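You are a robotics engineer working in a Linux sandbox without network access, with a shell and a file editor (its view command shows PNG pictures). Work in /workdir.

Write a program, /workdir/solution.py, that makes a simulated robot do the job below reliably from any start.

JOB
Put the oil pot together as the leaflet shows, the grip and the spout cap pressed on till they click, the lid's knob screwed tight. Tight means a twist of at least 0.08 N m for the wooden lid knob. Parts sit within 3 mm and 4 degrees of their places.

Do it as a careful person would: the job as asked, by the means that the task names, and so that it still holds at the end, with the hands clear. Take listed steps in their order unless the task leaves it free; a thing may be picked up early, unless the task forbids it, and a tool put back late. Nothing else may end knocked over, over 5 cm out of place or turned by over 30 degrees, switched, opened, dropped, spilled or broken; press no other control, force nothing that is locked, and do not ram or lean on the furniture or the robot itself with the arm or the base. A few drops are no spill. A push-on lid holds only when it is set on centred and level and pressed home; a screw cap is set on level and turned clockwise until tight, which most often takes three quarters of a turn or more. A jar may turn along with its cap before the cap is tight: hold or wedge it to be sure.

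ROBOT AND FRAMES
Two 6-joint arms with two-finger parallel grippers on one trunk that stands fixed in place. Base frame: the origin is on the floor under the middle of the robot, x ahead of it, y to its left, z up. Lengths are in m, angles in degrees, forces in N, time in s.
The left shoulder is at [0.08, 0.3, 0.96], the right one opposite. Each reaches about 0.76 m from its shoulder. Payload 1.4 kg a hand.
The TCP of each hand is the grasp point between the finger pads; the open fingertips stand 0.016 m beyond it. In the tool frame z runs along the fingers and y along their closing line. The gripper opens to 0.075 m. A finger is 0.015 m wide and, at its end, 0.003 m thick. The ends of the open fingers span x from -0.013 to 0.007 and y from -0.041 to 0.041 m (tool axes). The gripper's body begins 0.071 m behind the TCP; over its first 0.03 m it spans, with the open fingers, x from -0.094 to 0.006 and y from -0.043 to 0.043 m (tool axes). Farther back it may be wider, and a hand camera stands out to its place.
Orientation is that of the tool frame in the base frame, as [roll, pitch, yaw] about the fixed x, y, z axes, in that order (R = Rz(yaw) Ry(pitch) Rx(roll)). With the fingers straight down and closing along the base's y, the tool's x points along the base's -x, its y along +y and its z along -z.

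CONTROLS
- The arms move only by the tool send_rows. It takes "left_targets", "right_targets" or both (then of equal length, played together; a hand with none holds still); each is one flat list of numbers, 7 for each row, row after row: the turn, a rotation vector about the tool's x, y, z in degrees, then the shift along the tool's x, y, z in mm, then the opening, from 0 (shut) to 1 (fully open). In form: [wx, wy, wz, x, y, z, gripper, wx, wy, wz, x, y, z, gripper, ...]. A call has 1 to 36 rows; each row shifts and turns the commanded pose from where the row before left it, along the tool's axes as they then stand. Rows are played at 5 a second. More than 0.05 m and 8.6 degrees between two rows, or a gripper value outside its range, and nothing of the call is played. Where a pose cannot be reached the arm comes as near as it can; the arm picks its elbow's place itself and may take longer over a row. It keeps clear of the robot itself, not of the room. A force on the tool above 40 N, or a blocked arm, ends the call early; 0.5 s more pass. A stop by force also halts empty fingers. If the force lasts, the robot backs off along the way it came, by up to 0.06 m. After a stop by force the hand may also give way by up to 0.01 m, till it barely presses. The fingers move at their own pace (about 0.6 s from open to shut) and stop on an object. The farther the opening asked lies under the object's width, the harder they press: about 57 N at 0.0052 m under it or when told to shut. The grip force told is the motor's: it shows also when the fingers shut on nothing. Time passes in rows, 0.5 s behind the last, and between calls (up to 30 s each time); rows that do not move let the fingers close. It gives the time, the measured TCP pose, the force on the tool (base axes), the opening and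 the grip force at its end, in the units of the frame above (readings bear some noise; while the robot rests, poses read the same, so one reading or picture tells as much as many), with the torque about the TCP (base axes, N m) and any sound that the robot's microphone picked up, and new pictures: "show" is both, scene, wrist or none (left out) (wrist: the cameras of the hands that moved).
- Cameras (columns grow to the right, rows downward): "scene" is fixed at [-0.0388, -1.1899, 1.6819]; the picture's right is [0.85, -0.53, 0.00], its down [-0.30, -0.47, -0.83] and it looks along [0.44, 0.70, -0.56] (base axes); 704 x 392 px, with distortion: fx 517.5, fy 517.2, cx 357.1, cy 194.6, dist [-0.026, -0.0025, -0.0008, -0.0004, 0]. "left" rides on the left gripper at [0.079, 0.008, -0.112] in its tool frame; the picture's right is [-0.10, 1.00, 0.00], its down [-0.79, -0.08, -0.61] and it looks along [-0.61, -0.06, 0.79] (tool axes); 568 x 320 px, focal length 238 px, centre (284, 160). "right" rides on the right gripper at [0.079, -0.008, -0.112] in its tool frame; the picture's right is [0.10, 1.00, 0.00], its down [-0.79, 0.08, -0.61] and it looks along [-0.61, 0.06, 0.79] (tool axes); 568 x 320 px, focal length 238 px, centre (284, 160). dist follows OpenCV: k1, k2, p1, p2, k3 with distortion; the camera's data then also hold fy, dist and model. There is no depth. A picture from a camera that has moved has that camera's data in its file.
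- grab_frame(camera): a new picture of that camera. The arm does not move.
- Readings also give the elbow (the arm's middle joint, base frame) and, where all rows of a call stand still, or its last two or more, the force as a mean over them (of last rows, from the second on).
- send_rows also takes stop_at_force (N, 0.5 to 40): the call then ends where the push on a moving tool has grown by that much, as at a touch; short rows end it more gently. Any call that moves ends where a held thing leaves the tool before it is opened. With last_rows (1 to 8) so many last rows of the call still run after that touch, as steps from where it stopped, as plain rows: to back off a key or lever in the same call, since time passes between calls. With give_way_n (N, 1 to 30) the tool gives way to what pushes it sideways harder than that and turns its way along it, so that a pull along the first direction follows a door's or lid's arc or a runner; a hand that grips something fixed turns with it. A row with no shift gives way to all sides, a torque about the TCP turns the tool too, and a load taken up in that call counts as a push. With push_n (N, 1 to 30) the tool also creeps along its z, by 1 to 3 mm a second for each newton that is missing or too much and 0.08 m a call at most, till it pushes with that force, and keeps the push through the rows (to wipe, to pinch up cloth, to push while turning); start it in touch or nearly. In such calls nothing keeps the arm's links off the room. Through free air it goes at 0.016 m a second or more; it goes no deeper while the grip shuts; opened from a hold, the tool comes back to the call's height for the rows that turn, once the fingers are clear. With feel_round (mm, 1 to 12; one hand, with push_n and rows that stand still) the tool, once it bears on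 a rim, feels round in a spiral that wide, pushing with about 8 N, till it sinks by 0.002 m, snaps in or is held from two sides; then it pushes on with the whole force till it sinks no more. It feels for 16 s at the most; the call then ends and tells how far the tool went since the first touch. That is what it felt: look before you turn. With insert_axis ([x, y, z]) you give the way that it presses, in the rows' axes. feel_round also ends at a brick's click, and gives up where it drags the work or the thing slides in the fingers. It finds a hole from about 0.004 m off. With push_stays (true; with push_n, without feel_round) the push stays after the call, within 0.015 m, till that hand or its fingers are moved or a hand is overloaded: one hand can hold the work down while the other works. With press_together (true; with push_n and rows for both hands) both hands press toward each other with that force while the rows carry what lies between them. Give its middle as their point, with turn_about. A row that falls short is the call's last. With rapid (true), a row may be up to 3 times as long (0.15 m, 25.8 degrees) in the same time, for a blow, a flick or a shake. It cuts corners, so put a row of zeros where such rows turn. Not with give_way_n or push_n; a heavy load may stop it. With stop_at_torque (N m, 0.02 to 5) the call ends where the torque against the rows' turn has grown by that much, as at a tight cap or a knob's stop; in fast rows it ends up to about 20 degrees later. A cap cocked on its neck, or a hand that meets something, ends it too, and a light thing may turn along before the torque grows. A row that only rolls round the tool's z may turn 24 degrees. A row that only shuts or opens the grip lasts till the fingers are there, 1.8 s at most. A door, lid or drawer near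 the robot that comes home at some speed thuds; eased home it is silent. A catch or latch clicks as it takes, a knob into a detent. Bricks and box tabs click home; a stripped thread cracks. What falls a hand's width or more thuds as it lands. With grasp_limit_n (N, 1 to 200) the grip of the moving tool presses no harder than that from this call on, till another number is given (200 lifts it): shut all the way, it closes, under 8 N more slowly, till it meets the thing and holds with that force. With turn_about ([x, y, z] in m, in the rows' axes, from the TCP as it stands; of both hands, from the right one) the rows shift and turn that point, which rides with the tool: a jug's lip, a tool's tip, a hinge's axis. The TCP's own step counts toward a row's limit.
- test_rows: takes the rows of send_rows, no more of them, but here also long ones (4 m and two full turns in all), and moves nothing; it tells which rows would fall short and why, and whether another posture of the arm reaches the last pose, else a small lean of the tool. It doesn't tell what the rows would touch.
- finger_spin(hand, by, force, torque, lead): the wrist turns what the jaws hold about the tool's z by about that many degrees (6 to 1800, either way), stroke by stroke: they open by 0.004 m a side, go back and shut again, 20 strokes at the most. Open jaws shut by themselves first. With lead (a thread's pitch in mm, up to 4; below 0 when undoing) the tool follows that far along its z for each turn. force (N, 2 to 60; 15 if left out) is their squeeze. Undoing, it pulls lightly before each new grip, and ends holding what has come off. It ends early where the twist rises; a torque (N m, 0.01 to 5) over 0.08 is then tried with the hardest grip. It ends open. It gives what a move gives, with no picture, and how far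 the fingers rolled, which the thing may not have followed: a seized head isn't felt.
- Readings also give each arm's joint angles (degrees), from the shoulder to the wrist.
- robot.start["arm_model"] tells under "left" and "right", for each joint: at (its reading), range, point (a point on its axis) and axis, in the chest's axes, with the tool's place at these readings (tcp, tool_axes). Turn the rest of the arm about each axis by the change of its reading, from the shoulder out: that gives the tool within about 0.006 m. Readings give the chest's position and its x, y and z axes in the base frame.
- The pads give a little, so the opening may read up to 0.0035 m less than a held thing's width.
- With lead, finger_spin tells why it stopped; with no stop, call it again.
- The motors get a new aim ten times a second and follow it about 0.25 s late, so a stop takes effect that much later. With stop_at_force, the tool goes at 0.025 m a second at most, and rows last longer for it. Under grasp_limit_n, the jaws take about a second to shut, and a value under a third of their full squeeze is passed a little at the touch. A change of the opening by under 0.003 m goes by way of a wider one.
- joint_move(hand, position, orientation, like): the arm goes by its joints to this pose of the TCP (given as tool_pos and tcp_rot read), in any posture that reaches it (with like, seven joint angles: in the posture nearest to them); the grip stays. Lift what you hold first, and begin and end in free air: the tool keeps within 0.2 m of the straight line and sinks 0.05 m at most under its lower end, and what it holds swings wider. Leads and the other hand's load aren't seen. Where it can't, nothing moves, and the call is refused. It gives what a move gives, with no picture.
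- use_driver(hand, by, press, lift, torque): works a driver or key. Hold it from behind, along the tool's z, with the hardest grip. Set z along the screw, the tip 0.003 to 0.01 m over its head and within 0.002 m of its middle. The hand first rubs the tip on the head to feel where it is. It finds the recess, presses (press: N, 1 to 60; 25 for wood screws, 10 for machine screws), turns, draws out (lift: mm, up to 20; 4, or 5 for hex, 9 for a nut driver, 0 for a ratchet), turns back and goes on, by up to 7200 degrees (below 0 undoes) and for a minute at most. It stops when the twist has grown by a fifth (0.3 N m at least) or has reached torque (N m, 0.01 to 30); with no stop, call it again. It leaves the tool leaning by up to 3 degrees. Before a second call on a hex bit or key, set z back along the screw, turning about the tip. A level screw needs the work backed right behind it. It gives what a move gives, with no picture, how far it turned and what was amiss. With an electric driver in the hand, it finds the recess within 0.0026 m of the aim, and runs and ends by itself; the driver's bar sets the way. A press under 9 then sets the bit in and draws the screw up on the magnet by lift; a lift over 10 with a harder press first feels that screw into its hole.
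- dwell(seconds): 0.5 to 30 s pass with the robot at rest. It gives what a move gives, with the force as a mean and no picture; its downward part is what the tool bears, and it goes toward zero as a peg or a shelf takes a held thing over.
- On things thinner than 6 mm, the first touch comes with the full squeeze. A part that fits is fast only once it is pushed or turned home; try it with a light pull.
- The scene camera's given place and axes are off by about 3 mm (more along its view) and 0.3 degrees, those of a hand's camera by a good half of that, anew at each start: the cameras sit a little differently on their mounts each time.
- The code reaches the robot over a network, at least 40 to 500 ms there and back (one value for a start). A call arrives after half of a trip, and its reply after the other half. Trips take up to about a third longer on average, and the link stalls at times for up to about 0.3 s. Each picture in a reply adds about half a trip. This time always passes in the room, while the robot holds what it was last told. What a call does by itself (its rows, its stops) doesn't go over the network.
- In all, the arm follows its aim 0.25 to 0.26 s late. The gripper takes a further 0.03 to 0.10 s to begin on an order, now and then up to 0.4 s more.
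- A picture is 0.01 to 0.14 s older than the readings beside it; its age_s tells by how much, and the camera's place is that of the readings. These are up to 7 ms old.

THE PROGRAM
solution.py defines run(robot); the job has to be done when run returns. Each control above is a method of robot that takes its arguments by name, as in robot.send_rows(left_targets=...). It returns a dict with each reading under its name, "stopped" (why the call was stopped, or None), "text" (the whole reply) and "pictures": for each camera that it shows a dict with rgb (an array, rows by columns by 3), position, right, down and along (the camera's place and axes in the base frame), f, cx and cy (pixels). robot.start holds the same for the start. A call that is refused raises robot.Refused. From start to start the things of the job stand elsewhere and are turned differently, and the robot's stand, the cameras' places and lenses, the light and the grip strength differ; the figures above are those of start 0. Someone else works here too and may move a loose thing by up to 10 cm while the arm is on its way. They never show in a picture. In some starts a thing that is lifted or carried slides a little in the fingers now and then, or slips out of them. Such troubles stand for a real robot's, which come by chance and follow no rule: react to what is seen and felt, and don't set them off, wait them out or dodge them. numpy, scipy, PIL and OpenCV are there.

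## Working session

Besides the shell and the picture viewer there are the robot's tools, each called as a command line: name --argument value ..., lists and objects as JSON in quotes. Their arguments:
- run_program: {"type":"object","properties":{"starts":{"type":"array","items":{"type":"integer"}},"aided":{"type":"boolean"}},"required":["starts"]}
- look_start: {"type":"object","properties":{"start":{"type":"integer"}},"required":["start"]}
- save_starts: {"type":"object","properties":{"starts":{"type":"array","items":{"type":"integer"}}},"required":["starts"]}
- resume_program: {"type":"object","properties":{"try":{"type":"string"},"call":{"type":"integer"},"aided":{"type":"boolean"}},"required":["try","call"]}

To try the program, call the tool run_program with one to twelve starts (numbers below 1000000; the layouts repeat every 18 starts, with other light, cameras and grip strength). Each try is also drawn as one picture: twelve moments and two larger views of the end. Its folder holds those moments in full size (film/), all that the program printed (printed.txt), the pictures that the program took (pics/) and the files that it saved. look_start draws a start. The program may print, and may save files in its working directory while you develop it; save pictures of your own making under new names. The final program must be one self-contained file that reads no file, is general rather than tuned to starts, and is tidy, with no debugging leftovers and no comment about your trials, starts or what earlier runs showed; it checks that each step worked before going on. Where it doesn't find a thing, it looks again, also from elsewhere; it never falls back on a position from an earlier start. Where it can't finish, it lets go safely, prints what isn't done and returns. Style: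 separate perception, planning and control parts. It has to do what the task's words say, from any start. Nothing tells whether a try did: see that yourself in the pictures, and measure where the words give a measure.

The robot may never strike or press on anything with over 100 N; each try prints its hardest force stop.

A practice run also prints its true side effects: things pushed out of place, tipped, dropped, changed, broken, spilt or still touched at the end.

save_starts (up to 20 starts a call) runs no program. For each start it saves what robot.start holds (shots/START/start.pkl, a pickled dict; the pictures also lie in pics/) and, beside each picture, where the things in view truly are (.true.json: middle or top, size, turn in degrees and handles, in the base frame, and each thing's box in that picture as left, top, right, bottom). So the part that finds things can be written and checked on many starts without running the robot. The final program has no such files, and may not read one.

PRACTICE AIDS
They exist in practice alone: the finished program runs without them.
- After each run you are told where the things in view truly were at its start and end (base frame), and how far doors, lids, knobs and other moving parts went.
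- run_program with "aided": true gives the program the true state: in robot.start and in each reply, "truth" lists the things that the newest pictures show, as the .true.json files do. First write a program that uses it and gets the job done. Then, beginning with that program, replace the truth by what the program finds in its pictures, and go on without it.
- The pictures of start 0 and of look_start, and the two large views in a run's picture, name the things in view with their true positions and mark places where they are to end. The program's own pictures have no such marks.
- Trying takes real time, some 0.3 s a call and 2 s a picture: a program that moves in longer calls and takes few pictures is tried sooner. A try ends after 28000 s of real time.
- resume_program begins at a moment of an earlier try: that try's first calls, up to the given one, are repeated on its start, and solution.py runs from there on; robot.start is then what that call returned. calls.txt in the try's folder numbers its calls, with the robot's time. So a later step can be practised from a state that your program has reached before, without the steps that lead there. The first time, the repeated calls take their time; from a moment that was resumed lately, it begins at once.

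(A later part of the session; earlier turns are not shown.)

```bash
cd /workdir && cat src/g_arm.py src/h_lookout.py
```

```text
# ======================================================================================
# Control: the arms
# ======================================================================================

class Setback(Exception):
    """A step went wrong in a way that a fresh attempt may mend."""


class Arm:
    """Moves one hand to true poses, allowing for the errors of its readings and its soft joints."""

    STIFFNESS = np.array([80, 80, 80, 40, 10, 10])  # N m for each radian that a joint lags
    TOUCH = 0.008  # the lag of a hand that has met something

    def __init__(self, robot, scene, hand):
        self.robot, self.scene, self.hand = robot, scene, hand
        self.aim = self.reading.pose
        self.opening = FULL_OPENING
        self.reply, self.clicked = None, False

    @property
    def reading(self):
        return self.scene.readings[self.hand]

    @property
    def pose(self):
        return self.scene.pose(self.hand)

    @property
    def lag(self):
        """How far the hand is held off its aim; it presses the harder the farther that is."""
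        return (self.reading.pose - self.aim)[:3, 3]

    def play(self, aims, rest=0, stride=0.03, swing=8 * DEG, **options):
        """Sends the commanded pose through the aims. Gives why it was stopped, or None."""
        rows, reached = [], []
        for aim in aims:
            start = reached[-1] if reached else self.aim
            step = pose_to_step(inverse(start) @ aim)
            count = int(max(length(step[:3]) / stride, length(step[3:]) / swing)) + 1
            reached += [start @ step_to_pose(step * (k + 1) / count) for k in range(count)]
        reached += [reached[-1] if reached else self.aim] * rest
        for before, after in zip([self.aim] + reached, reached):
            step = pose_to_step(inverse(before) @ after)
            rows.append([*step[3:] / DEG, *step[:3] / MM, self.opening / FULL_OPENING])
        for first in range(0, len(rows), 36):
            targets = {self.hand + "_targets": np.ravel(rows[first:first + 36]).tolist()}
            self.reply = self.robot.send_rows(**targets, **options)
            self.scene.note(self.reply)
            self.clicked |= re.search("heard:.*(snap|click)", self.reply["text"]) is not None
            self.aim = reached[:first + 36][-1]
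            if self.reply["stopped"] or "out of reach" in self.reply["text"]:
                self.aim = self.reading.pose
                return self.reply["stopped"] or f"the {self.hand} hand is at the end of its reach"
        return None

    def move(self, aims, **options):
        stopped = self.play(aims, **options)
        if stopped:
            raise Setback(stopped)

    def follow(self, path, rest=2, **options):
        self.move([self.scene.aim_for(self.hand, pose) for pose in path], rest=rest, **options)

    def picture(self):
        """A picture from the hand's camera, taken at rest."""
        for _ in range(4):
            before = self.reading.pose
            self.play([], rest=1, show="wrist")
            if length((self.reading.pose - before)[:3, 3]) < 1.2 * MM:
                break
        return self.reply["pictures"][self.hand]

    def travel(self, goal, opening=None):
        """Goes to the pose by a clear route, with the fingers set to the opening on the way."""
        opening = self.opening if opening is None else min(opening, FULL_OPENING)
        path = Space(self.scene, self.hand).route(goal, max(opening, self.reading.opening))
        if path is None:
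            raise Setback(f"the {self.hand} hand has no clear way")
        self.opening = opening
        self.follow(path, rest=3)
        if length(self.lag) > 0.012:
            self.aim = self.reading.pose
            self.follow([goal])

    def error(self, goal):
        """The shift and turn (base axes) that the hand lacks to the goal."""
        pose = self.pose
        return np.r_[(goal - pose)[:3, 3], rotation_vector(goal[:3, :3] @ pose[:3, :3].T)]

    def nudge(self, step, stride=0.008, **options):
        """Shifts and turns the aim so that the hand truly moves by this step (base axes)."""
        pose = self.pose
        goal = frame(pose[:3, 3] + step[:3], rotation(step[3:]) @ pose[:3, :3])
        change = inverse(self.scene.aim_for(self.hand, pose)) @ self.scene.aim_for(self.hand, goal)
        self.move([self.aim @ change], stride=stride, **options)

    def rise(self, height):
        self.nudge(np.r_[UP * height, 0, 0, 0], rest=1)

    def settle(self, goal, level=0.8 * MM, height=1.5 * MM, attempts=8):
        """Corrects the aim till the hand truly rests at the goal."""
        for _ in range(attempts):
            error = self.error(goal)
            there = length(error[:2]) < level and abs(error[2]) < height and length(error[3:]) < 0.8 * DEG
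            if there or length(self.lag) > 0.014:
                return
            self.nudge(error * min(0.8, 0.006 / length(error[:3])))

    def sink(self, goal, beyond=0.005, lag=TOUCH):
        """Feels its way straight down through the goal till it lags so far or is so far beyond it.

        Gives the hand's height over the goal.
        """
        for _ in range(60):
            error = self.error(goal)
            left, bearing = beyond - error[2], self.lag[2] > 0.006
            if self.lag[2] > lag or left < 0.8 * MM:
                break
            down = min(left, np.clip(-0.5 * error[2], (3 if bearing else 2) * MM, 6 * MM))
            self.nudge(np.r_[0.6 * error[:2], 0, 0.5 * error[3:]] * (0.4 if bearing else 1) - np.r_[UP * down, 0, 0, 0])
        return -self.error(goal)[2]

    def pressing(self, reading, point, force):
        """The aim that makes a hand, which is read at this pose, press straight down on the point with the force."""
        chain = self.scene.chains[self.hand]
        joints = chain.solve(reading)
        tool, twists, _ = chain.forward(joints)
        torques = force * twists.T @ np.r_[UP, np.cross(point, UP)]
        return chain.forward(joints - torques / self.STIFFNESS)[0] @ inverse(tool) @ reading

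    def press(self, point, force):
        self.move([self.pressing(self.reading.pose, point, force)], stride=0.01)

    def ease(self):
        """Stops pressing."""
        if self.lag[2] > 4.5 * MM or length(self.lag[:2]) > 4.5 * MM:
            self.press(self.pose[:3, 3], 0.5)

    def twist(self, axis, angle, shift, force, pace, **options):
        """Turns the hand clockwise about an upright axis, pressing down and shifting it on the way.

        Tells whether the growing torque stopped it.
        """
        start, count = self.pose, int(angle / pace) + 1
        self.press(axis, force)
        path = [shifted(turned(start, axis, -angle * share), shift * share) for share in np.arange(1, count + 1) / count]
        stopped = self.play([self.pressing(self.scene.aim_for(self.hand, pose), axis, force) for pose in path], **options)
        if stopped and "torque" not in stopped:
            raise Setback(stopped)
        self.ease()
        return bool(stopped)

    def set_fingers(self, opening, **options):
        self.opening = min(opening, FULL_OPENING)
        self.play([], rest=2, **options)

    def holds(self, name):
        width = PINCHES[name].width
        return self.opening == 0 and max(width - 5 * MM, 1.3 * MM) < self.reading.opening < width + 5 * MM

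    def pinch(self, name):
        opening = self.opening
        self.set_fingers(0.0, grasp_limit_n=40)
        if not self.holds(name):
            self.set_fingers(opening)
            raise Setback(f"the fingers missed the {name}")

    def back_off(self):
        """Stops pressing and rises till the hand, and what it holds, are clear of things."""
        self.ease()
        space, height = Space(self.scene, self.hand, other_arm=False), 0.0
        while (height < 0.1 and space.gap(raised(self.pose, height), self.reading.opening) < 0.012
               and np.isfinite(space.strain(raised(self.pose, height + 0.005), DEG))):
            height += 0.005
        if height:
            self.rise(height)


# ======================================================================================
# Control: looking
# ======================================================================================

class Lookout:
    """Moves the cameras about till the scene knows where a part is."""

    def __init__(self, robot, scene, arms):
        self.robot, self.scene, self.arms = robot, scene, arms

    def picture(self, camera):
        picture = self.arms[camera].picture() if camera in HANDS else self.robot.grab_frame(camera=camera)["pictures"][camera]
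        for arm in self.arms.values():
            name = self.scene.held_by(arm.hand)
            if name and not arm.holds(name):
                raise Setback(f"the {name} has slipped out of the fingers")
        return self.scene.add_view(camera, picture)

    def look(self, camera):
        return self.scene.study(self.picture(camera))

    def park(self, hand):
        """Takes an empty hand out of the way."""
        arm, pose = self.arms[hand], rest_pose(self.scene.chains[hand])
        if length(arm.error(pose)[:3]) > 0.03 and not self.scene.held_by(hand):
            arm.travel(pose)

    def view_from(self, hand, target, distance, preference):
        """Brings the hand's camera to a view of the target. Tells whether there was one."""
        arm, space = self.arms[hand], Space(self.scene, hand)
        opening = arm.reading.opening if self.scene.held_by(hand) else FULL_OPENING
        for tool in itertools.islice(space.viewpoints(target, distance, opening, preference), 3):
            if space.route(tool, opening) is not None:
                arm.travel(tool, None if self.scene.held_by(hand) else opening)
                return True
        return False

    def watch(self, hand, target):
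        """Sets the other hand's camera to see the target past this hand's fingers. Gives the cameras that watch it."""
        own = np.arctan2(*self.scene.pose(hand)[1::-1, 0])

        def preference(heading, lean):
            return 6 * (abs(np.cos(heading - own)) - 0.55) ** 2 + 2 * abs(lean - 35 * DEG)

        return [hand, other_hand(hand)][:1 + self.view_from(other_hand(hand), target, 0.24, preference)]

    def close_views(self, target):
        """Takes pictures of the target from one side after another."""
        scene = self.scene
        for hand in sorted(HANDS, key=lambda hand: bool(scene.held_by(hand)) + length(scene.chains[hand].base - target)):
            bearing = scene.chains[hand].bearing(target)
            for turn, slant, distance in ((0, 15, 0.2), (55, 25, 0.17), (-55, 25, 0.17)):
                def preference(heading, lean):
                    return 2 * abs(heading - bearing - turn * DEG) + 2 * abs(lean - slant * DEG)

                self.park(other_hand(hand))
                if self.view_from(hand, target, distance, preference):
                    yield self.picture(hand)

    def wide_views(self):
        """Takes pictures of the whole worktop, one after another."""
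        for hand in HANDS:
            self.park(hand)
        yield self.picture("scene")
        for hand, arm in self.arms.items():
            if not self.scene.held_by(hand):
                for pose in survey_poses(self.scene, hand):
                    if Space(self.scene, hand).route(pose, FULL_OPENING) is not None:
                        arm.travel(pose, FULL_OPENING)
                        yield self.picture(hand)
                self.park(hand)

    def survey(self):
        """Raises the hands, and finds the board and as many of the parts as show."""
        scene, views = self.scene, []
        for hand, arm in self.arms.items():
            arm.follow([shifted(arm.pose, [-0.02, 0, max(0.95 - arm.pose[2, 3], 0)]), rest_pose(scene.chains[hand])])
        for view in self.wide_views():
            views.append(view)
            scene.find_board()
        if scene.board is None:
            raise Setback("the board is not in sight")
        for view in views:
            scene.study(view)
            scene.search_missing(view, 15)
        scene.study(views[0])
        scene.find_board()
        for view in views[1:]:
            scene.search_missing(view, 180)
        for name in list(scene.unsure):
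            scene.unsure[name] = scene.views.index(views[0])
            scene.make_sure(name)
        return True

    def seek(self, name):
        """Looks for a missing part: first where it last was, then all over the worktop."""
        scene = self.scene
        last = scene.pose(name) if name in scene.local else scene.dropped.get(name)
        close = () if last is None else itertools.islice(self.close_views(scene.floor(last[:3, 3])), 3)
        for view in itertools.chain(close, self.wide_views()):
            scene.study(view)
            if not scene.is_missing(name) or scene.search_seat(view, name) or scene.search(view, name, scene.worktop(name), 180):
                return
        raise Setback(f"the {name} is not in sight")

    def locate(self, name):
        """Makes sure where the part is, and how it stands or lies."""
        scene = self.scene
        if scene.is_missing(name):
            self.seek(name)
        views = self.close_views(scene.middle(name))
        while not scene.make_sure(name):
            view = next(views, None)
            if view is not None:
                scene.study(view)
            if view is None or scene.is_missing(name):
                scene.disbelieve(name)
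                raise Setback(f"the {name} cannot be made out")

    def inspect(self, name):
        """Measures anew how the part sits on the pot."""
        scene = self.scene
        target = apply(scene.pose("pot"), foot_on_pot(name) + [0, -0.03 * (name == "strainer"), SHAPES[name].height])
        seen = 0
        for view in itertools.islice(self.close_views(target), 4):
            seen += bool(scene.study(view).get(name))
            if seen == 2:
                return True
        return bool(seen)
```

```bash
cd /workdir && cat src/i_job.py; cat dev/spy.py
```

```text
# ======================================================================================
# Control: the job
# ======================================================================================

class Job:
    """The steps of the leaflet. Each step's method does one move and tells whether the step is then done."""

    ATTEMPTS = 16
    CLICKING = ("grip", "cap")
    LOOSE = ("cup", "strainer", "lid")

    def __init__(self, robot):
        self.troubles = (Setback, robot.Refused)
        self.scene = Scene({hand: Chain(robot.start, hand) for hand in HANDS})
        self.scene.note(robot.start)
        self.arms = {hand: Arm(robot, self.scene, hand) for hand in HANDS}
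        self.lookout = Lookout(robot, self.scene, self.arms)
        self.tight = False

    # Taking

    def grasp(self, name, stop, carry):
        """Brings the fingers round the part, looking at it on the way, and shuts them."""
        scene, arm = self.scene, self.arms[carry.hand]
        self.lookout.park(other_hand(arm.hand))
        arm.travel(raised(stop.pose @ carry.pick, stop.rise), stop.opening)
        overlap = apply(stop.pose, SHAPES[name].skin())[:, 2].max() - apply(stop.pose @ carry.pick, TIP_CORNERS)[:, 2].min()
        for height in (min(overlap + 0.012, stop.rise), 0.012):
            self.check_unmoved(name, stop.pose, self.lookout.look(arm.hand).get(name) or scene.carrier[name])
            tool = scene.pose(name) @ carry.pick
            arm.follow([raised(tool, height)], stride=0.012)
        if arm.sink(tool, beyond=0.0) > 2 * MM:  # a finger has met something beside the part
            arm.ease()
            arm.settle(raised(tool, 0.009), attempts=4)
            arm.set_fingers(PINCHES[name].width + 2 * TIGHT_PLAY)
            arm.sink(tool, beyond=0.0)
        arm.ease()
        arm.settle(tool, 1.2 * MM, 2 * MM, 4)
        if length(arm.error(tool)[:3]) > 5 * MM:
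            raise Setback(f"the fingers do not get round the {name}")
        arm.pinch(name)
        return arm

    def check_unmoved(self, name, before, seen=True):
        step = pose_to_step(inverse(before) @ self.scene.pose(name))
        if not seen:
            self.scene.doubts[name] += 1
        if not seen or length(step * [1, 1, 1, 0.05, 0.05, 0.05]) > 0.012 or self.scene.root(name) in self.scene.unsure:
            raise Setback(f"the {name} is not where it was")

    def take(self, name):
        stop, carry = plan_taking(self.scene, name)
        if carry.hand is None:
            raise Setback(f"neither hand can take the {name}")
        arm = self.grasp(name, stop, carry)
        self.scene.pick_up(name, arm.hand)
        arm.rise(stop.rise)
        self.lookout.look(arm.hand)

    # Putting

    def approach(self, name, stop):
        """Carries the held part to over the stop. Gives the turn that it has there about its own axis."""
        arm = self.arms[self.scene.carrier[name]]
        tool = stop.best((arm.hand, 0))[1]
        self.lookout.park(other_hand(arm.hand))
        arm.travel(raised(stop.pose @ tool, stop.rise))
        self.scene.slacken(name)
        return upright((0, 0, 0), yaw_of(tool @ self.scene.local[name]))

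    def let_go(self, name, carrier, rise):
        arm = self.arms[self.scene.carrier[name]]
        arm.ease()
        self.scene.hand_over(name, carrier)
        arm.set_fingers(PINCHES[name].width + 2 * (RELEASE if name == "cartridge" else 0.005))
        arm.rise(rise)

    def put_down(self, name, pose):
        """Sets the held part on the board."""
        scene, arm = self.scene, self.arms[self.scene.carrier[name]]
        if pose is None:
            raise Setback(f"the {name} cannot be put down as it is held")
        spin = self.approach(name, Stop(scene, name, pose, LIFT, RELEASE, holding(scene, name)))
        self.lookout.look(arm.hand)
        tool = pose @ spin @ inverse(scene.local[name])
        arm.follow([raised(tool, 0.012)], stride=0.012)
        if arm.sink(tool) > 6 * MM:
            raise Setback(f"something is under the {name}")
        self.let_go(name, None, LIFT)
        scene.leave_on_board(name)
        self.lookout.look(arm.hand)

    def line_up(self, name, stop):
        """Holds the part just over its seat. Gives the tool's pose with the part home, and the cameras that watch."""
        scene, arm, seat = self.scene, self.arms[self.scene.carrier[name]], SEATS[name]
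        pot = scene.pose("pot")
        spin = self.approach(name, stop)
        scene.loosen("pot", spread(1, 0, 0, 0.5))
        self.check_unmoved("pot", pot, scene.stack_verdict("pot", self.lookout.look(arm.hand)) is not False)
        cameras = self.lookout.watch(arm.hand, raised(seat_pose(scene, name), seat.depth)[:3, 3])
        for watching in (cameras[1:], cameras):
            for camera in watching:
                self.lookout.look(camera)
            self.check_unmoved("pot", pot)
            tool = seat_pose(scene, name) @ spin @ inverse(scene.local[name])
            if length(arm.error(raised(tool, seat.depth + 0.008))[:3]) > 0.012:
                arm.follow([raised(tool, seat.depth + 0.010)], stride=0.012)
            arm.settle(raised(tool, seat.depth + 0.006), 0.8 * MM, 2.5 * MM)
            scene.slacken(name, 0.3)
        return tool, cameras

    def press_on(self, arm, name, tool):
        """Slides the part onto its post, and presses harder and harder till it clicks."""
        if arm.sink(tool) > SEATS[name].depth - 3 * MM or not (arm.clicked or arm.sink(tool, lag=0.014) < 8 * MM):
            raise Setback(f"the {name} does not go on")
        touching, point = arm.reading.pose, self.scene.pose(name)[:3, 3]
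        for force in (3, 4.5, 6, 7.5, 9, 11, 14, 18, 24):
            if not arm.clicked and arm.error(tool)[2] < (3 + force / 2) * MM:  # any deeper, the pot is tipping
                arm.move([arm.pressing(touching, point, force)], stride=0.01)
        if not arm.clicked:
            raise Setback(f"the {name} did not click")

    def lower_in(self, arm, name, tool):
        """Lowers the part into its seat, or as far as there is room to open the fingers."""
        space, opening = Space(self.scene, arm.hand, [name]), PINCHES[name].width + 2 * RELEASE
        heights = np.arange(22 if name == "cartridge" else 0) * MM
        short = max((height for height in heights if space.gap(raised(tool, height), opening) < 2 * MM), default=0)
        if arm.sink(raised(tool, short), beyond=0.0 if short else 0.005) > SEATS[name].proud:
            raise Setback(f"the {name} does not go in")

    def put_on(self, name, stop):
        scene, arm, seat = self.scene, self.arms[self.scene.carrier[name]], SEATS[name]
        tool, cameras = self.line_up(name, stop)
        (self.press_on if name in self.CLICKING else self.lower_in)(arm, name, tool)
        self.let_go(name, seat.carrier, max(seat.depth + arm.error(tool)[2], 0.03))
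        scene.place(name, seat.carrier, frame(seat.foot), spread(1.5, 1.5, 1.5, 2))
        scene.loosen("pot", spread(2, 0, 0, 1.5))
        if not any([self.lookout.look(camera).get(name) for camera in cameras] + [arm.clicked]):
            if not self.lookout.inspect(name):
                scene.lose(name)

    # Checking and straightening

    def is_seated(self, name):
        scene = self.scene
        if scene.root(name) != "pot":
            return False
        if name in self.CLICKING:
            return any(arm.clicked for arm in self.arms.values())
        return (scene.local[name][2, 3] - SEATS[name].foot[2] < SEATS[name].proud
                and tilt_of(scene.local[name]) < (8 if name == "knob" else 3.5) * DEG)

    def straighten(self, name):
        """Shifts and turns a part that sits on the pot to the middle of its place, without lifting it off."""
        scene = self.scene
        stop = Stop(scene, name, scene.pose(name), 0.03, PINCHES[name].play)
        carry = plan_carry(name, stop, stop)
        if carry.hand is None:
            return
        arm = self.grasp(name, stop, carry)
        scene.pick_up(name, arm.hand)
        try:
            self.lookout.look(arm.hand)
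            seat = seat_pose(scene, name)
            spin = 0.0 if name == "strainer" else yaw_of(inverse(seat) @ scene.pose(name))
            arm.settle(raised(seat @ upright((0, 0, 0), spin) @ inverse(scene.local[name]), 0.5 * MM), 0.6 * MM)
        finally:
            self.let_go(name, SEATS[name].carrier, stop.rise)
        scene.loosen(name, spread(1, 1, 1, 1))
        self.lookout.inspect(name)

    def centre(self, name, share):
        """Straightens the part if it is off by over this share of what the job allows. Tells whether it then fits."""
        if self.scene.offset(name) > share:
            self.lookout.inspect(name)
        for _ in range(2):
            if self.scene.offset(name) > share:
                self.straighten(name)
        return self.scene.offset(name) < 1

    # Screwing

    def stroke(self, arm, start, angle, force, pace, **options):
        """Grips the knob anew and turns it, pressing the lid down so that it holds still. Tells whether it stopped."""
        scene = self.scene
        axis = seat_pose(scene, "knob")[:3, 3]
        start = shifted(start, axis + UP * 2 * MM)
        back = wrapped(yaw_of(arm.pose @ inverse(start)))
        if abs(back) > 4 * DEG or arm.error(start)[2] < -2 * MM:
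            arm.set_fingers(PINCHES["knob"].width + 2 * PINCHES["knob"].play)
            arm.follow([turned(start, axis, turn) for turn in np.linspace(back, 0, int(abs(back) / (7.5 * DEG)) + 2)[1:]], rest=1)
            arm.settle(start, 1.2 * MM, 2 * MM, 3)
            arm.pinch("knob")
        scene.stir()
        self.lookout.look(arm.hand)
        axis = scene.pose("knob")[:3, 3]
        inward = np.clip(2 * (scene.pose("pot")[:3, 3] - axis), -5 * MM, 5 * MM) * [1, 1, 0]
        return arm.twist(axis, angle, inward, force, pace, **options)

    def screw(self):
        """Gives the knob about one turn, and the last twist once it is snug. Tells whether it is tight."""
        scene = self.scene
        hand, start, sweep = plan_strokes(scene)
        if hand is None:
            raise Setback("neither hand can turn the knob")
        stop = Stop(scene, "knob", scene.pose("knob"), 0.03, PINCHES["knob"].play)
        arm = self.grasp("knob", stop, Carry(0, hand, inverse(stop.pose) @ shifted(start, stop.pose[:3, 3])))
        try:
            for _ in range(round(400 * DEG / sweep)):
                if self.stroke(arm, start, sweep, 7, 5 * DEG, stop_at_torque=0.05):
                    self.stroke(arm, start, 32 * DEG, 13, 2 * DEG)
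                    if self.stroke(arm, start, 20 * DEG, 13, 1.5 * DEG, stop_at_torque=TIGHT_TWIST):
                        return True
            return False
        finally:
            arm.ease()
            arm.set_fingers(stop.opening)
            arm.rise(stop.rise)
            scene.stir()

    # The steps

    def mount(self, name):
        scene = self.scene
        self.lookout.locate("pot")
        self.lookout.locate(name)
        if self.is_seated(name):
            return name not in self.LOOSE or self.centre(name, 0.65)
        if scene.carrier[name] not in HANDS:
            self.take(name)
        holds = holding(scene, name)
        stop = seat_stop(scene, name, holds)
        if plan_carry(name, stop, stop).hand:
            self.put_on(name, stop)
        else:
            self.put_down(name, plan_relay(scene, name, None, holds)[1])
        return False

    def tighten(self):
        self.lookout.locate("pot")
        self.tight = self.tight or self.screw()
        self.lookout.inspect("strainer")
        fitting = [self.centre(name, 0.65 if self.tight else 0.85) for name in ("strainer", "lid")[:1 + self.tight]]
        return self.tight and all(fitting)

    def recover(self):
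        """After a setback: notes what has slipped out of the fingers, and backs the hands off."""
        for arm in self.arms.values():
            name = self.scene.held_by(arm.hand)
            with contextlib.suppress(*self.troubles):
                if name in self.CLICKING and arm.clicked:
                    self.let_go(name, "pot", SEATS[name].depth)
                elif name and not arm.holds(name):
                    self.scene.lose(name)
                arm.back_off()

    def attempt(self, step):
        """Repeats the step, recovering from setbacks, till it is done. Tells whether it is."""
        for arm in self.arms.values():
            arm.clicked = False
        for _ in range(self.ATTEMPTS):
            try:
                if step():
                    return True
            except self.troubles as trouble:
                print(f"Setback: {trouble}.")
                self.recover()
        return False

    def withdraw(self):
        """Sets down what is still held, and takes the hands clear."""
        for hand in HANDS:
            name = self.scene.held_by(hand)
            if name:
                self.put_down(name, plan_aside(self.scene, name))
        for hand in HANDS:
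            self.lookout.park(hand)
        return True

    def run(self):
        steps = [("find the parts", self.lookout.survey)]
        steps += [(f"put the {name} on", functools.partial(self.mount, name)) for name in SEATS]
        steps += [("screw the knob tight", self.tighten)]
        while steps and self.attempt(steps[0][1]):
            print(f"Done: {steps.pop(0)[0]}.")
        if not self.attempt(self.withdraw):
            steps.append(("take the hands clear", None))
        print("Not done: " + "; ".join(text for text, _ in steps) + "." if steps else "The oil pot is put together.")


def run(robot):
    Job(robot).run()


import pickle, os, time, traceback
np.set_printoptions(suppress=True,linewidth=220,precision=1)
U=spread(1,1,1,1)
TN={'pot':'oil pot','cup':'filter cup','lid':'oil pot lid','strainer':'mesh strainer','cartridge':'charcoal cartridge','grip':'wooden grip','knob':'wooden lid knob','cap':'spout cap'}
MID={'pot':[7,0,50],'strainer':[0,-13.5,12.3],'cup':[0,0,39],'lid':[0,0,17.4],'cartridge':[0,0,21],'grip':[0,0,33],'knob':[0,0,13],'cap':[0,0,9]}
TRACE=[None]; T0=time.time()
def say(*a):
    if TRACE[0] is None: TRACE[0]=open('trace.txt','w')
    print(f'[{SPY.n} {SPY.t:.0f}s {time.time()-T0:.0f}r]',*a,file=TRACE[0],flush=True)
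class Spy:
    def __init__(s): s.n=0; s.log=[]; s.truth={}; s.pics=[]; s.last=None; s.t=0; s.quiet=0; s.viewn=[]
    def see(s,r):
        for th in r.get('truth') or []: s.truth[th['name']]=th
    def __getattr__(s,k):
        f=getattr(s.robot,k)
        if k in('start','Refused'): return f
        def call(**kw):
            r=f(**kw); s.n+=1; s.see(r); s.last=r
            s.log.append(dict(r,call=k,args=kw,n=s.n))
            odd=[l for l in r['text'].split('\n') if l.strip() and not l.startswith(('time_s','left_','right_','chest','truth','stops so far','head pan','left joints allow','right joints allow'))]
            if k!='grab_frame' and (r['stopped'] or (odd and 'show' not in kw) or 'heard' in r['text']): say('  TEXT',{a:b for a,b in kw.items() if 'targets' not in a},' | '.join(odd)[:400])
            if r.get('time_s'): s.t=r['time_s']
            return r
        return call
SPY=Spy()
def tdiff(scene,n):
    th=SPY.truth.get(TN[n])
    if th is None or n not in scene.local: return ''
    T=scene.pose(n); return f"err{(apply(T,np.array(MID[n])*MM)-th['centre'])*1000} tilt {tilt_of(T)/DEG:.1f}/{th['tilt']}"+(f" yaw {wrapped(yaw_of(T)-th['yaw']*DEG)/DEG:.1f}" if n in('pot','strainer') else '')
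def tpose(n):
    th=SPY.truth.get(TN[n]); return th and upright(th['centre'],th['yaw']*DEG)@frame(-np.array(MID[n])*MM)
def tmis(n):
    if tpose(n) is None or tpose('pot') is None: return ''
    m=pose_to_step(inverse(tpose('pot')@frame(foot_on_pot(n)))@tpose(n))/U
    return f"TRUE{m[:3]} t{SPY.truth[TN[n]]['tilt']}"+(f" y{m[5]:.0f}" if n=='strainer' else '')
def wrap(cls,name,after=None,before=None):
    f=getattr(cls,name)
    def g(self,*a,**k):
        if before: before(self,*a,**k)
        r=f(self,*a,**k)
        if after: after(self,r,*a,**k)
        return r
    setattr(cls,name,g)
NOTES=[]; LAST={}
_cs=colour_share
def colour_share(*a): LAST['col']=_cs(*a); return LAST['col']
_ip=is_plain
def is_plain(*a): LAST['plain']=np.array(a[:2],float); return _ip(*a)
wrap(Scene,'fit',lambda self,r,*a:LAST.update(fit=r))
wrap(Scene,'sightings',lambda self,r,*a:LAST.update(sight=r))
def _b(self,*a): self.surprise=-1
def _a(self,r,view,name,*a):
    f=LAST['fit']
    if f and not SPY.quiet: NOTES.append(f"{name[:4]}{'+' if r else '?' if r is None else '-'}%.2f/%d/%.1f/%.1f/%.0f"%(f.share,f.count,*LAST['col'],self.surprise))
wrap(Scene,'confirm',_a,_b)
wrap(Scene,'add_view',lambda self,r,*a:SPY.viewn.append(SPY.n))
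def keep(self,view):
    st=self.setting(view); i=self.views.index(view)
    SPY.pics.append(dict(n=SPY.viewn[i],i=i,cam=view.camera,P={n:self.in_view(view,n)[0] for n in self.local},arms=(st[0][0].planes,st[0][0].first,st[0][1])))
def _a(self,r,view):
    say('look',self.views.index(view),view.camera,' '.join(NOTES).replace('0.','.')); NOTES.clear(); keep(self,view)
wrap(Scene,'study',_a)
wrap(Scene,'search',lambda self,r,view,name,*a:(LAST.get('sight') or a[1:]==(180,)) and say('  search',self.views.index(view),name,r,[(round(float(s),2),(p[:2,3]*1000).round().tolist(),round(tilt_of(p)/DEG)) for s,p in LAST.get('sight',[])[:2]],tdiff(self,name)),lambda *a:LAST.pop('sight',0))
wrap(Scene,'find_turn',lambda self,r,name:say('  turn',name,r,LAST['plain'],tdiff(self,name)))
def _b(self,name): SPY.quiet=1; LAST['plain']=None
def _a(self,r,name): SPY.quiet=0; say('  lie',name,r,LAST['plain'],tdiff(self,name))
wrap(Scene,'find_lie',_a,_b)
wrap(Scene,'lose',None,lambda self,name:say('LOST',name,self.pose(name)[:3,3]*1000,'by',self.carrier[name]))
wrap(Arm,'settle',lambda self,r,goal,*a,**k:say('  settle',self.hand,self.error(goal)/U))
wrap(Arm,'set_fingers',lambda self,r,o,**k:say('  fingers',self.hand,round(o*1000,1),'->',round(self.reading.opening*1000,1),SPY.last[self.hand+'_gripper_force']))
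wrap(Arm,'travel',lambda self,r,goal,*a:say('  travel',self.hand,goal[:3,3]*1000,'q',(self.reading.joints/DEG).round(),'err',self.error(goal)/U))
wrap(Arm,'back_off',lambda self,r:say('  backoff',self.hand,self.pose[:3,3]*1000))
SINK=[]
def _st(self): return '%.1f,%.1f,%.1f L%.0f F%.0f'%(*(-self.error(SINK[0])[:3]*1000),self.lag[2]*1000,self.reading.force[2])
wrap(Arm,'move',lambda self,r,*a,**k:SINK and SINK.append(_st(self)))
def _a(self,r,*a,**k): say('  sink',round(r*1000,1),' | '.join(SINK[1:][-9:])); del SINK[1:]
def _b(self,goal,*a,**k): SINK[:]=[goal]
wrap(Arm,'sink',_a,_b)
wrap(Job,'press_on',lambda self,*a:say('  press',' | '.join(SINK[1:])))
def stack(sc,*names):
    for n in names: n in sc.local and say('   SITS',n,sc.misfit(n)/U,tmis(n))
wrap(Job,'take',lambda self,r,name:say('took',name,self.scene.carrier[name],'lean',round(180-tilt_of(self.scene.local[name])/DEG),tdiff(self.scene,name)))
wrap(Job,'line_up',lambda self,r,name,stop:say('lined',name,tdiff(self.scene,name),'pot',tdiff(self.scene,'pot'),r[1]))
wrap(Job,'put_on',lambda self,r,name,stop:(say('PUT',name,'pot',SPY.truth.get(TN['pot'],{}).get('centre'),SPY.truth.get(TN['pot'],{}).get('yaw')),stack(self.scene,name)))
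wrap(Job,'put_down',lambda self,r,name,pose:say('PUTDOWN',name,pose[:3,3]*1000,tdiff(self.scene,name)))
wrap(Job,'straighten',lambda self,r,name:say('STRAIGHTENED',name),lambda self,name:(checkpoint(self,'str'),say('STRAIGHTEN',name)))
wrap(Lookout,'inspect',lambda self,r,name:(say('inspected',name,r),stack(self.scene,*[n for n in('cup','strainer','lid',name)[:3+(name not in Job.LOOSE)] if self.scene.root(n)=='pot'])))
wrap(Lookout,'seek',lambda self,r,name:say('found',name,tdiff(self.scene,name)),lambda self,name:say('SEEK',name))
REL=[None,0]
def _rel():
    t=SPY.truth
    if TN['knob'] not in t or TN['lid'] not in t: return ''
    rel=t[TN['knob']]['yaw']-t[TN['lid']]['yaw']
    if REL[0] is not None: REL[1]+=wrapped((rel-REL[0]+40)*DEG)/DEG-40
    REL[0]=rel; return f"REL {REL[1]:.0f} lidyaw {t[TN['lid']]['yaw']} knobz {t[TN['knob']]['foot_top_z'][0]-t[TN['lid']]['foot_top_z'][0]:.3f} t{t[TN['knob']]['tilt']}"
wrap(Arm,'twist',lambda self,r,axis,angle,shift,*a,**k:say('  twist',round(angle/DEG),'stop',r,'shift',shift[:2]*1000),lambda self,axis,*a,**k:say('  before',_rel(),'lid',self.scene.misfit('lid')[:2]*1000,tmis('lid'),'str',tmis('strainer'),'cup',tmis('cup'),'inhand',apply(inverse(self.pose),axis)*1000))
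wrap(Job,'recover',lambda self,r:checkpoint(self,'rec'),lambda self:say('SETBACK',traceback.format_exc().strip().split('\n')[-1][:200]))
SK=('mean','covariance','local','carrier','board','unsure','doubts','dropped')
def checkpoint(job,tag):
    sc=job.scene
    pickle.dump(dict(n=SPY.n,start={k:v for k,v in job.first.items() if k!='pictures'},scene={k:getattr(sc,k) for k in SK},readings={h:tuple(sc.readings[h]) for h in HANDS},arms={h:(a.aim,a.opening) for h,a in job.arms.items()},step=job.step,tight=job.tight,truth=SPY.truth),open(f'ck_{SPY.n}.pkl','wb')); say('CHECKPOINT',tag)
def restore(job,ck):
    for k,v in ck['scene'].items(): setattr(job.scene,k,v)
    for h,a in job.arms.items(): a.aim,a.opening=ck['arms'][h]
    job.scene.readings={h:Reading(*ck['readings'][h]) for h in HANDS}
    job.scene.unsure={n:0 for n in job.scene.unsure}; job.tight=ck['tight']; job.first=ck['start']; SPY.n=ck['n']; SPY.truth.update(ck['truth']); job.skip=ck['step']
_attempt=Job.attempt
def attempt(self,step):
    self.step+=1
    if self.step<self.skip: return True
    if self.step==1: [say(n,tdiff(self.scene,n)) for n in SHAPES]
    if self.step: checkpoint(self,f'step {self.step}')
    return _attempt(self,step)
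Job.attempt=attempt
def run(robot):
    SPY.robot=robot; SPY.see(robot.start); SPY.log.append(dict(robot.start,call='start',n=0))
    if robot.start.get('time_s',1)>0:
        ck=pickle.load(open(open('/workdir/dev/resume.txt').read().strip(),'rb')); SPY.start=ck['start']; job=Job(SPY); restore(job,ck); SPY.log[0]['ck']=ck
    else:
        job=Job(SPY); job.first=robot.start; job.skip=0
    job.step=-1; SPY.job=job
    try:
        job.run(); SPY.grab_frame(camera='scene'); say('END'); stack(job.scene,*SEATS); say(_rel())
    except Exception: traceback.print_exc(); say(traceback.format_exc())
    pickle.dump((SPY.log,SPY.pics),open('spy.pkl','wb'))
```

```bash
cd /workdir; cat dev/replay.py dev/ov.py dev/calls.py dev/edit.py dev/t4.py; ls runs; cat dev/resume.txt
```

```text
# replay.py RUN [checkpoint call]: runs the present source against the recorded replies
import sys,pickle,glob,os
os.makedirs('/tmp/rp',exist_ok=True); os.chdir('/tmp/rp')
for f in sorted(glob.glob('/workdir/src/[a-z]_*.py'))+['/workdir/dev/spy.py']: exec(compile(open(f).read(),f,'exec'))
class Diverged(Exception): pass
class Mock:
    class Refused(Exception): pass
    def __init__(s,L,k): s.L=L; s.k=k; s.start=L[0]
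    def __getattr__(s,name):
        def call(**kw):
            s.k+=1
            if s.k>=len(s.L) or s.L[s.k]['n']>STOP or s.L[s.k]['call']!=name or set(kw)!=set(s.L[s.k]['args']): raise Diverged(s.k)
            return s.L[s.k]
        return call
RUN=sys.argv[1]; L,_=pickle.load(open(f'/workdir/runs/{RUN}/spy.pkl','rb')); STOP=int(sys.argv[3]) if len(sys.argv)>3 else 1e9
n=int(sys.argv[2]) if len(sys.argv)>2 else 0
ck=pickle.load(open(f'/workdir/runs/{RUN}/ck_{n}.pkl','rb')) if n else L[0].get('ck')
TRACE[0]=sys.stdout
SPY.robot=Mock(L,next((i for i,r in enumerate(L) if r['n']==n),0)); SPY.see(L[0]); SPY.log.append(L[0])
if ck: SPY.start=ck['start']
job=Job(SPY); job.first=SPY.start; job.skip=0; job.step=-1; sc=job.scene
if ck: restore(job,ck)
try: job.run()
except Diverged as e: print('diverged at',e)
pickle.dump((SPY.log,SPY.pics),open('spy.pkl','wb'))
exec(open('/workdir/dev/off.py').read())
def views(run):
    L,P=pickle.load(open(f'/workdir/runs/{run}/spy.pkl' if '/' not in run else run+'/spy.pkl','rb'))
    N={r['n']:r for r in L}; out={}
    for p in P:
        v=View(p['cam'],N[p['n']]['pictures'][p['cam']],None); h=Hull.__new__(Hull); h.planes,h.first=p['arms'][:2]
        out[p['i']]=(v,p['P'],(h,p['arms'][2]))
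    return out
if __name__=='__main__':
    V=views(sys.argv[1]); ims=[]
    for a in sys.argv[2:]:
        i,*n=a.split(':'); v,P,arms=V[int(i)]; raw='raw' in n; n=[k for k in n if k!='raw']
        S=3 if n else 1.4
        im=overlay(v,[(SHAPES[k],T) for k,T in P.items()],S,[arms]) if not raw else cv2.resize(v.rgb.astype(np.uint8),None,fx=S,fy=S,interpolation=cv2.INTER_CUBIC)
        if n:
            c=v.project(apply(P[n[0]],UP*SHAPES[n[0]].height/2))*S; x=int(np.clip(c[0]-320,0,im.shape[1]-640)); y=int(np.clip(c[1]-260,0,im.shape[0]-520)); im=im[y:y+520,x:x+640]
        im=np.ascontiguousarray(im[::-1,::-1] if v.camera!='scene' else im); cv2.putText(im,a,(5,20),0,0.7,(255,0,255),2); ims.append(im)
    save(ims,'ov.png',3 if ims[0].shape[1]<700 and len(ims)>4 else 2)
exec(open('/workdir/dev/off.py').read())
np.set_printoptions(suppress=True,linewidth=220,precision=1)
def aims(run):
    L,_=pickle.load(open(f'/workdir/runs/{run}/spy.pkl','rb'))
    ck=L[0].get('ck'); S=ck['start'] if ck else L[0]
    CH={h:Chain(S,h) for h in HANDS}; A={h:ck['arms'][h][0] if ck else read_hand(S,h).pose for h in HANDS}
    for r in L:
        if r['call']=='send_rows':
            h=[k for k in r['args'] if 'targets' in k][0][:-8]; R=np.reshape(r['args'][h+'_targets'],(-1,7))
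            for row in R: A[h]=A[h]@step_to_pose(np.r_[row[3:6]*MM,row[:3]*DEG])
            rd=read_hand(r,h)
            if r['stopped'] or 'out of reach' in r['text']: A[h]=rd.pose
            yield r,h,R,rd,A[h],CH[h]
if __name__=='__main__':
  for r,h,R,rd,A,ch in aims(sys.argv[1]):
    if int(sys.argv[2])<=r['n']<=int(sys.argv[3]):
        print(r['n'],h[0],len(R),'pos',(rd.pose[:3,3]*1000).round(),'lag',(rd.pose-A)[:3,3]*1000,'q',rd.joints/DEG,'q-aim',(ch.solve(rd.pose)-ch.solve(A))[:4]/DEG,'F',rd.force.round(),'w',round(rd.opening*1000),'pic' if r.get('pictures') else '',(r['stopped'] or '')[:60])
def edit(p,*pairs):
    s=open(p).read()
    for a,b in zip(pairs[::2],pairs[1::2]):
        assert s.count(a)==1,(p,a,s.count(a))
        s=s.replace(a,b)
    open(p,'w').write(s)
exec(open('/workdir/dev/off.py').read())
import json
class R:
    Refused=KeyboardInterrupt
    def __init__(s,S): s.start=S
def truejob(st):
    S=pickle.load(open(f'/workdir/shots/{st}/start.pkl','rb'))
    tr=[]
    for f in glob.glob(f'/workdir/shots/{st}/pics/*.true.json'): tr+=json.load(open(f))['things']
    if st==1:
        for r in load('007_start1'): tr+=r.get('truth') or []
    TP=truths([{'truth':tr}]); b=[x for x in tr if 'green prep' in x['name']]
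    job=Job(R(S)); E=job.scene
    if not b or 'pot' not in TP: return None
    E.board=np.array(b[0]['centre'][:2])+np.array([[-.11,-.4],[.11,.4]])
    for n,T in TP.items(): E.place(n,None,T,spread(1,1,1,1))
    return job
if __name__=='__main__':
  for st in [int(a) for a in sys.argv[1:]] or range(18):
    job=truejob(st); t=time.time()
    if job is None: print(st,'no truth'); continue
    E=job.scene; p=E.pose('pot')
    msg=f"{st:2d} pot {p[0,3]:.2f} {p[1,3]:5.2f} {yaw_of(p)/DEG:4.0f} r {min(length((p[:3,3]-E.chains[h].base)[:2]) for h in HANDS):.2f}"
    for n in SEATS:
        if n in E.local:
            stop,c=plan_taking(E,n); direct=plan_carry(n,stop,seat_stop(E,n)).hand
            msg+=f" {n[:4]}:"+('-------' if c.hand is None else f"{c.hand[0]}{180-tilt_of(c.pick)/DEG:2.0f}/{c.cost:3.1f}")+('' if direct else "via")
        else: msg+=f" {n[:4]}:   ?   "
        E.place(n,SEATS[n].carrier,frame(SEATS[n].foot),spread(1,1,1,1))
    h,s0,sw=plan_strokes(E); stop=Stop(E,'strainer',E.pose('strainer'),0.03,0.008); c=plan_carry('strainer',stop,stop)
    stop=Stop(E,'lid',E.pose('lid'),0.03,0.008); c2=plan_carry('lid',stop,stop)
    msg+=f" screw {h} {180-tilt_of(s0)/DEG:.0f} {sw/DEG:.0f} tab {c.hand} {c.cost:.1f} lid {c2.hand}"
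    print(msg,round(time.time()-t,1),flush=True)
002_start0
003_start4
004_start2
004_start5
005_start4
006_start4
007_start1
007_start3
007_start7
008_start1
009_start1
009_start11
009_start4
010_start1
011_start1
012_start1
013_start1
014_start1
015_start1
017_start0
017_start10
017_start11
017_start3
/workdir/runs/009_start1/ck_knob_over.pkl
```

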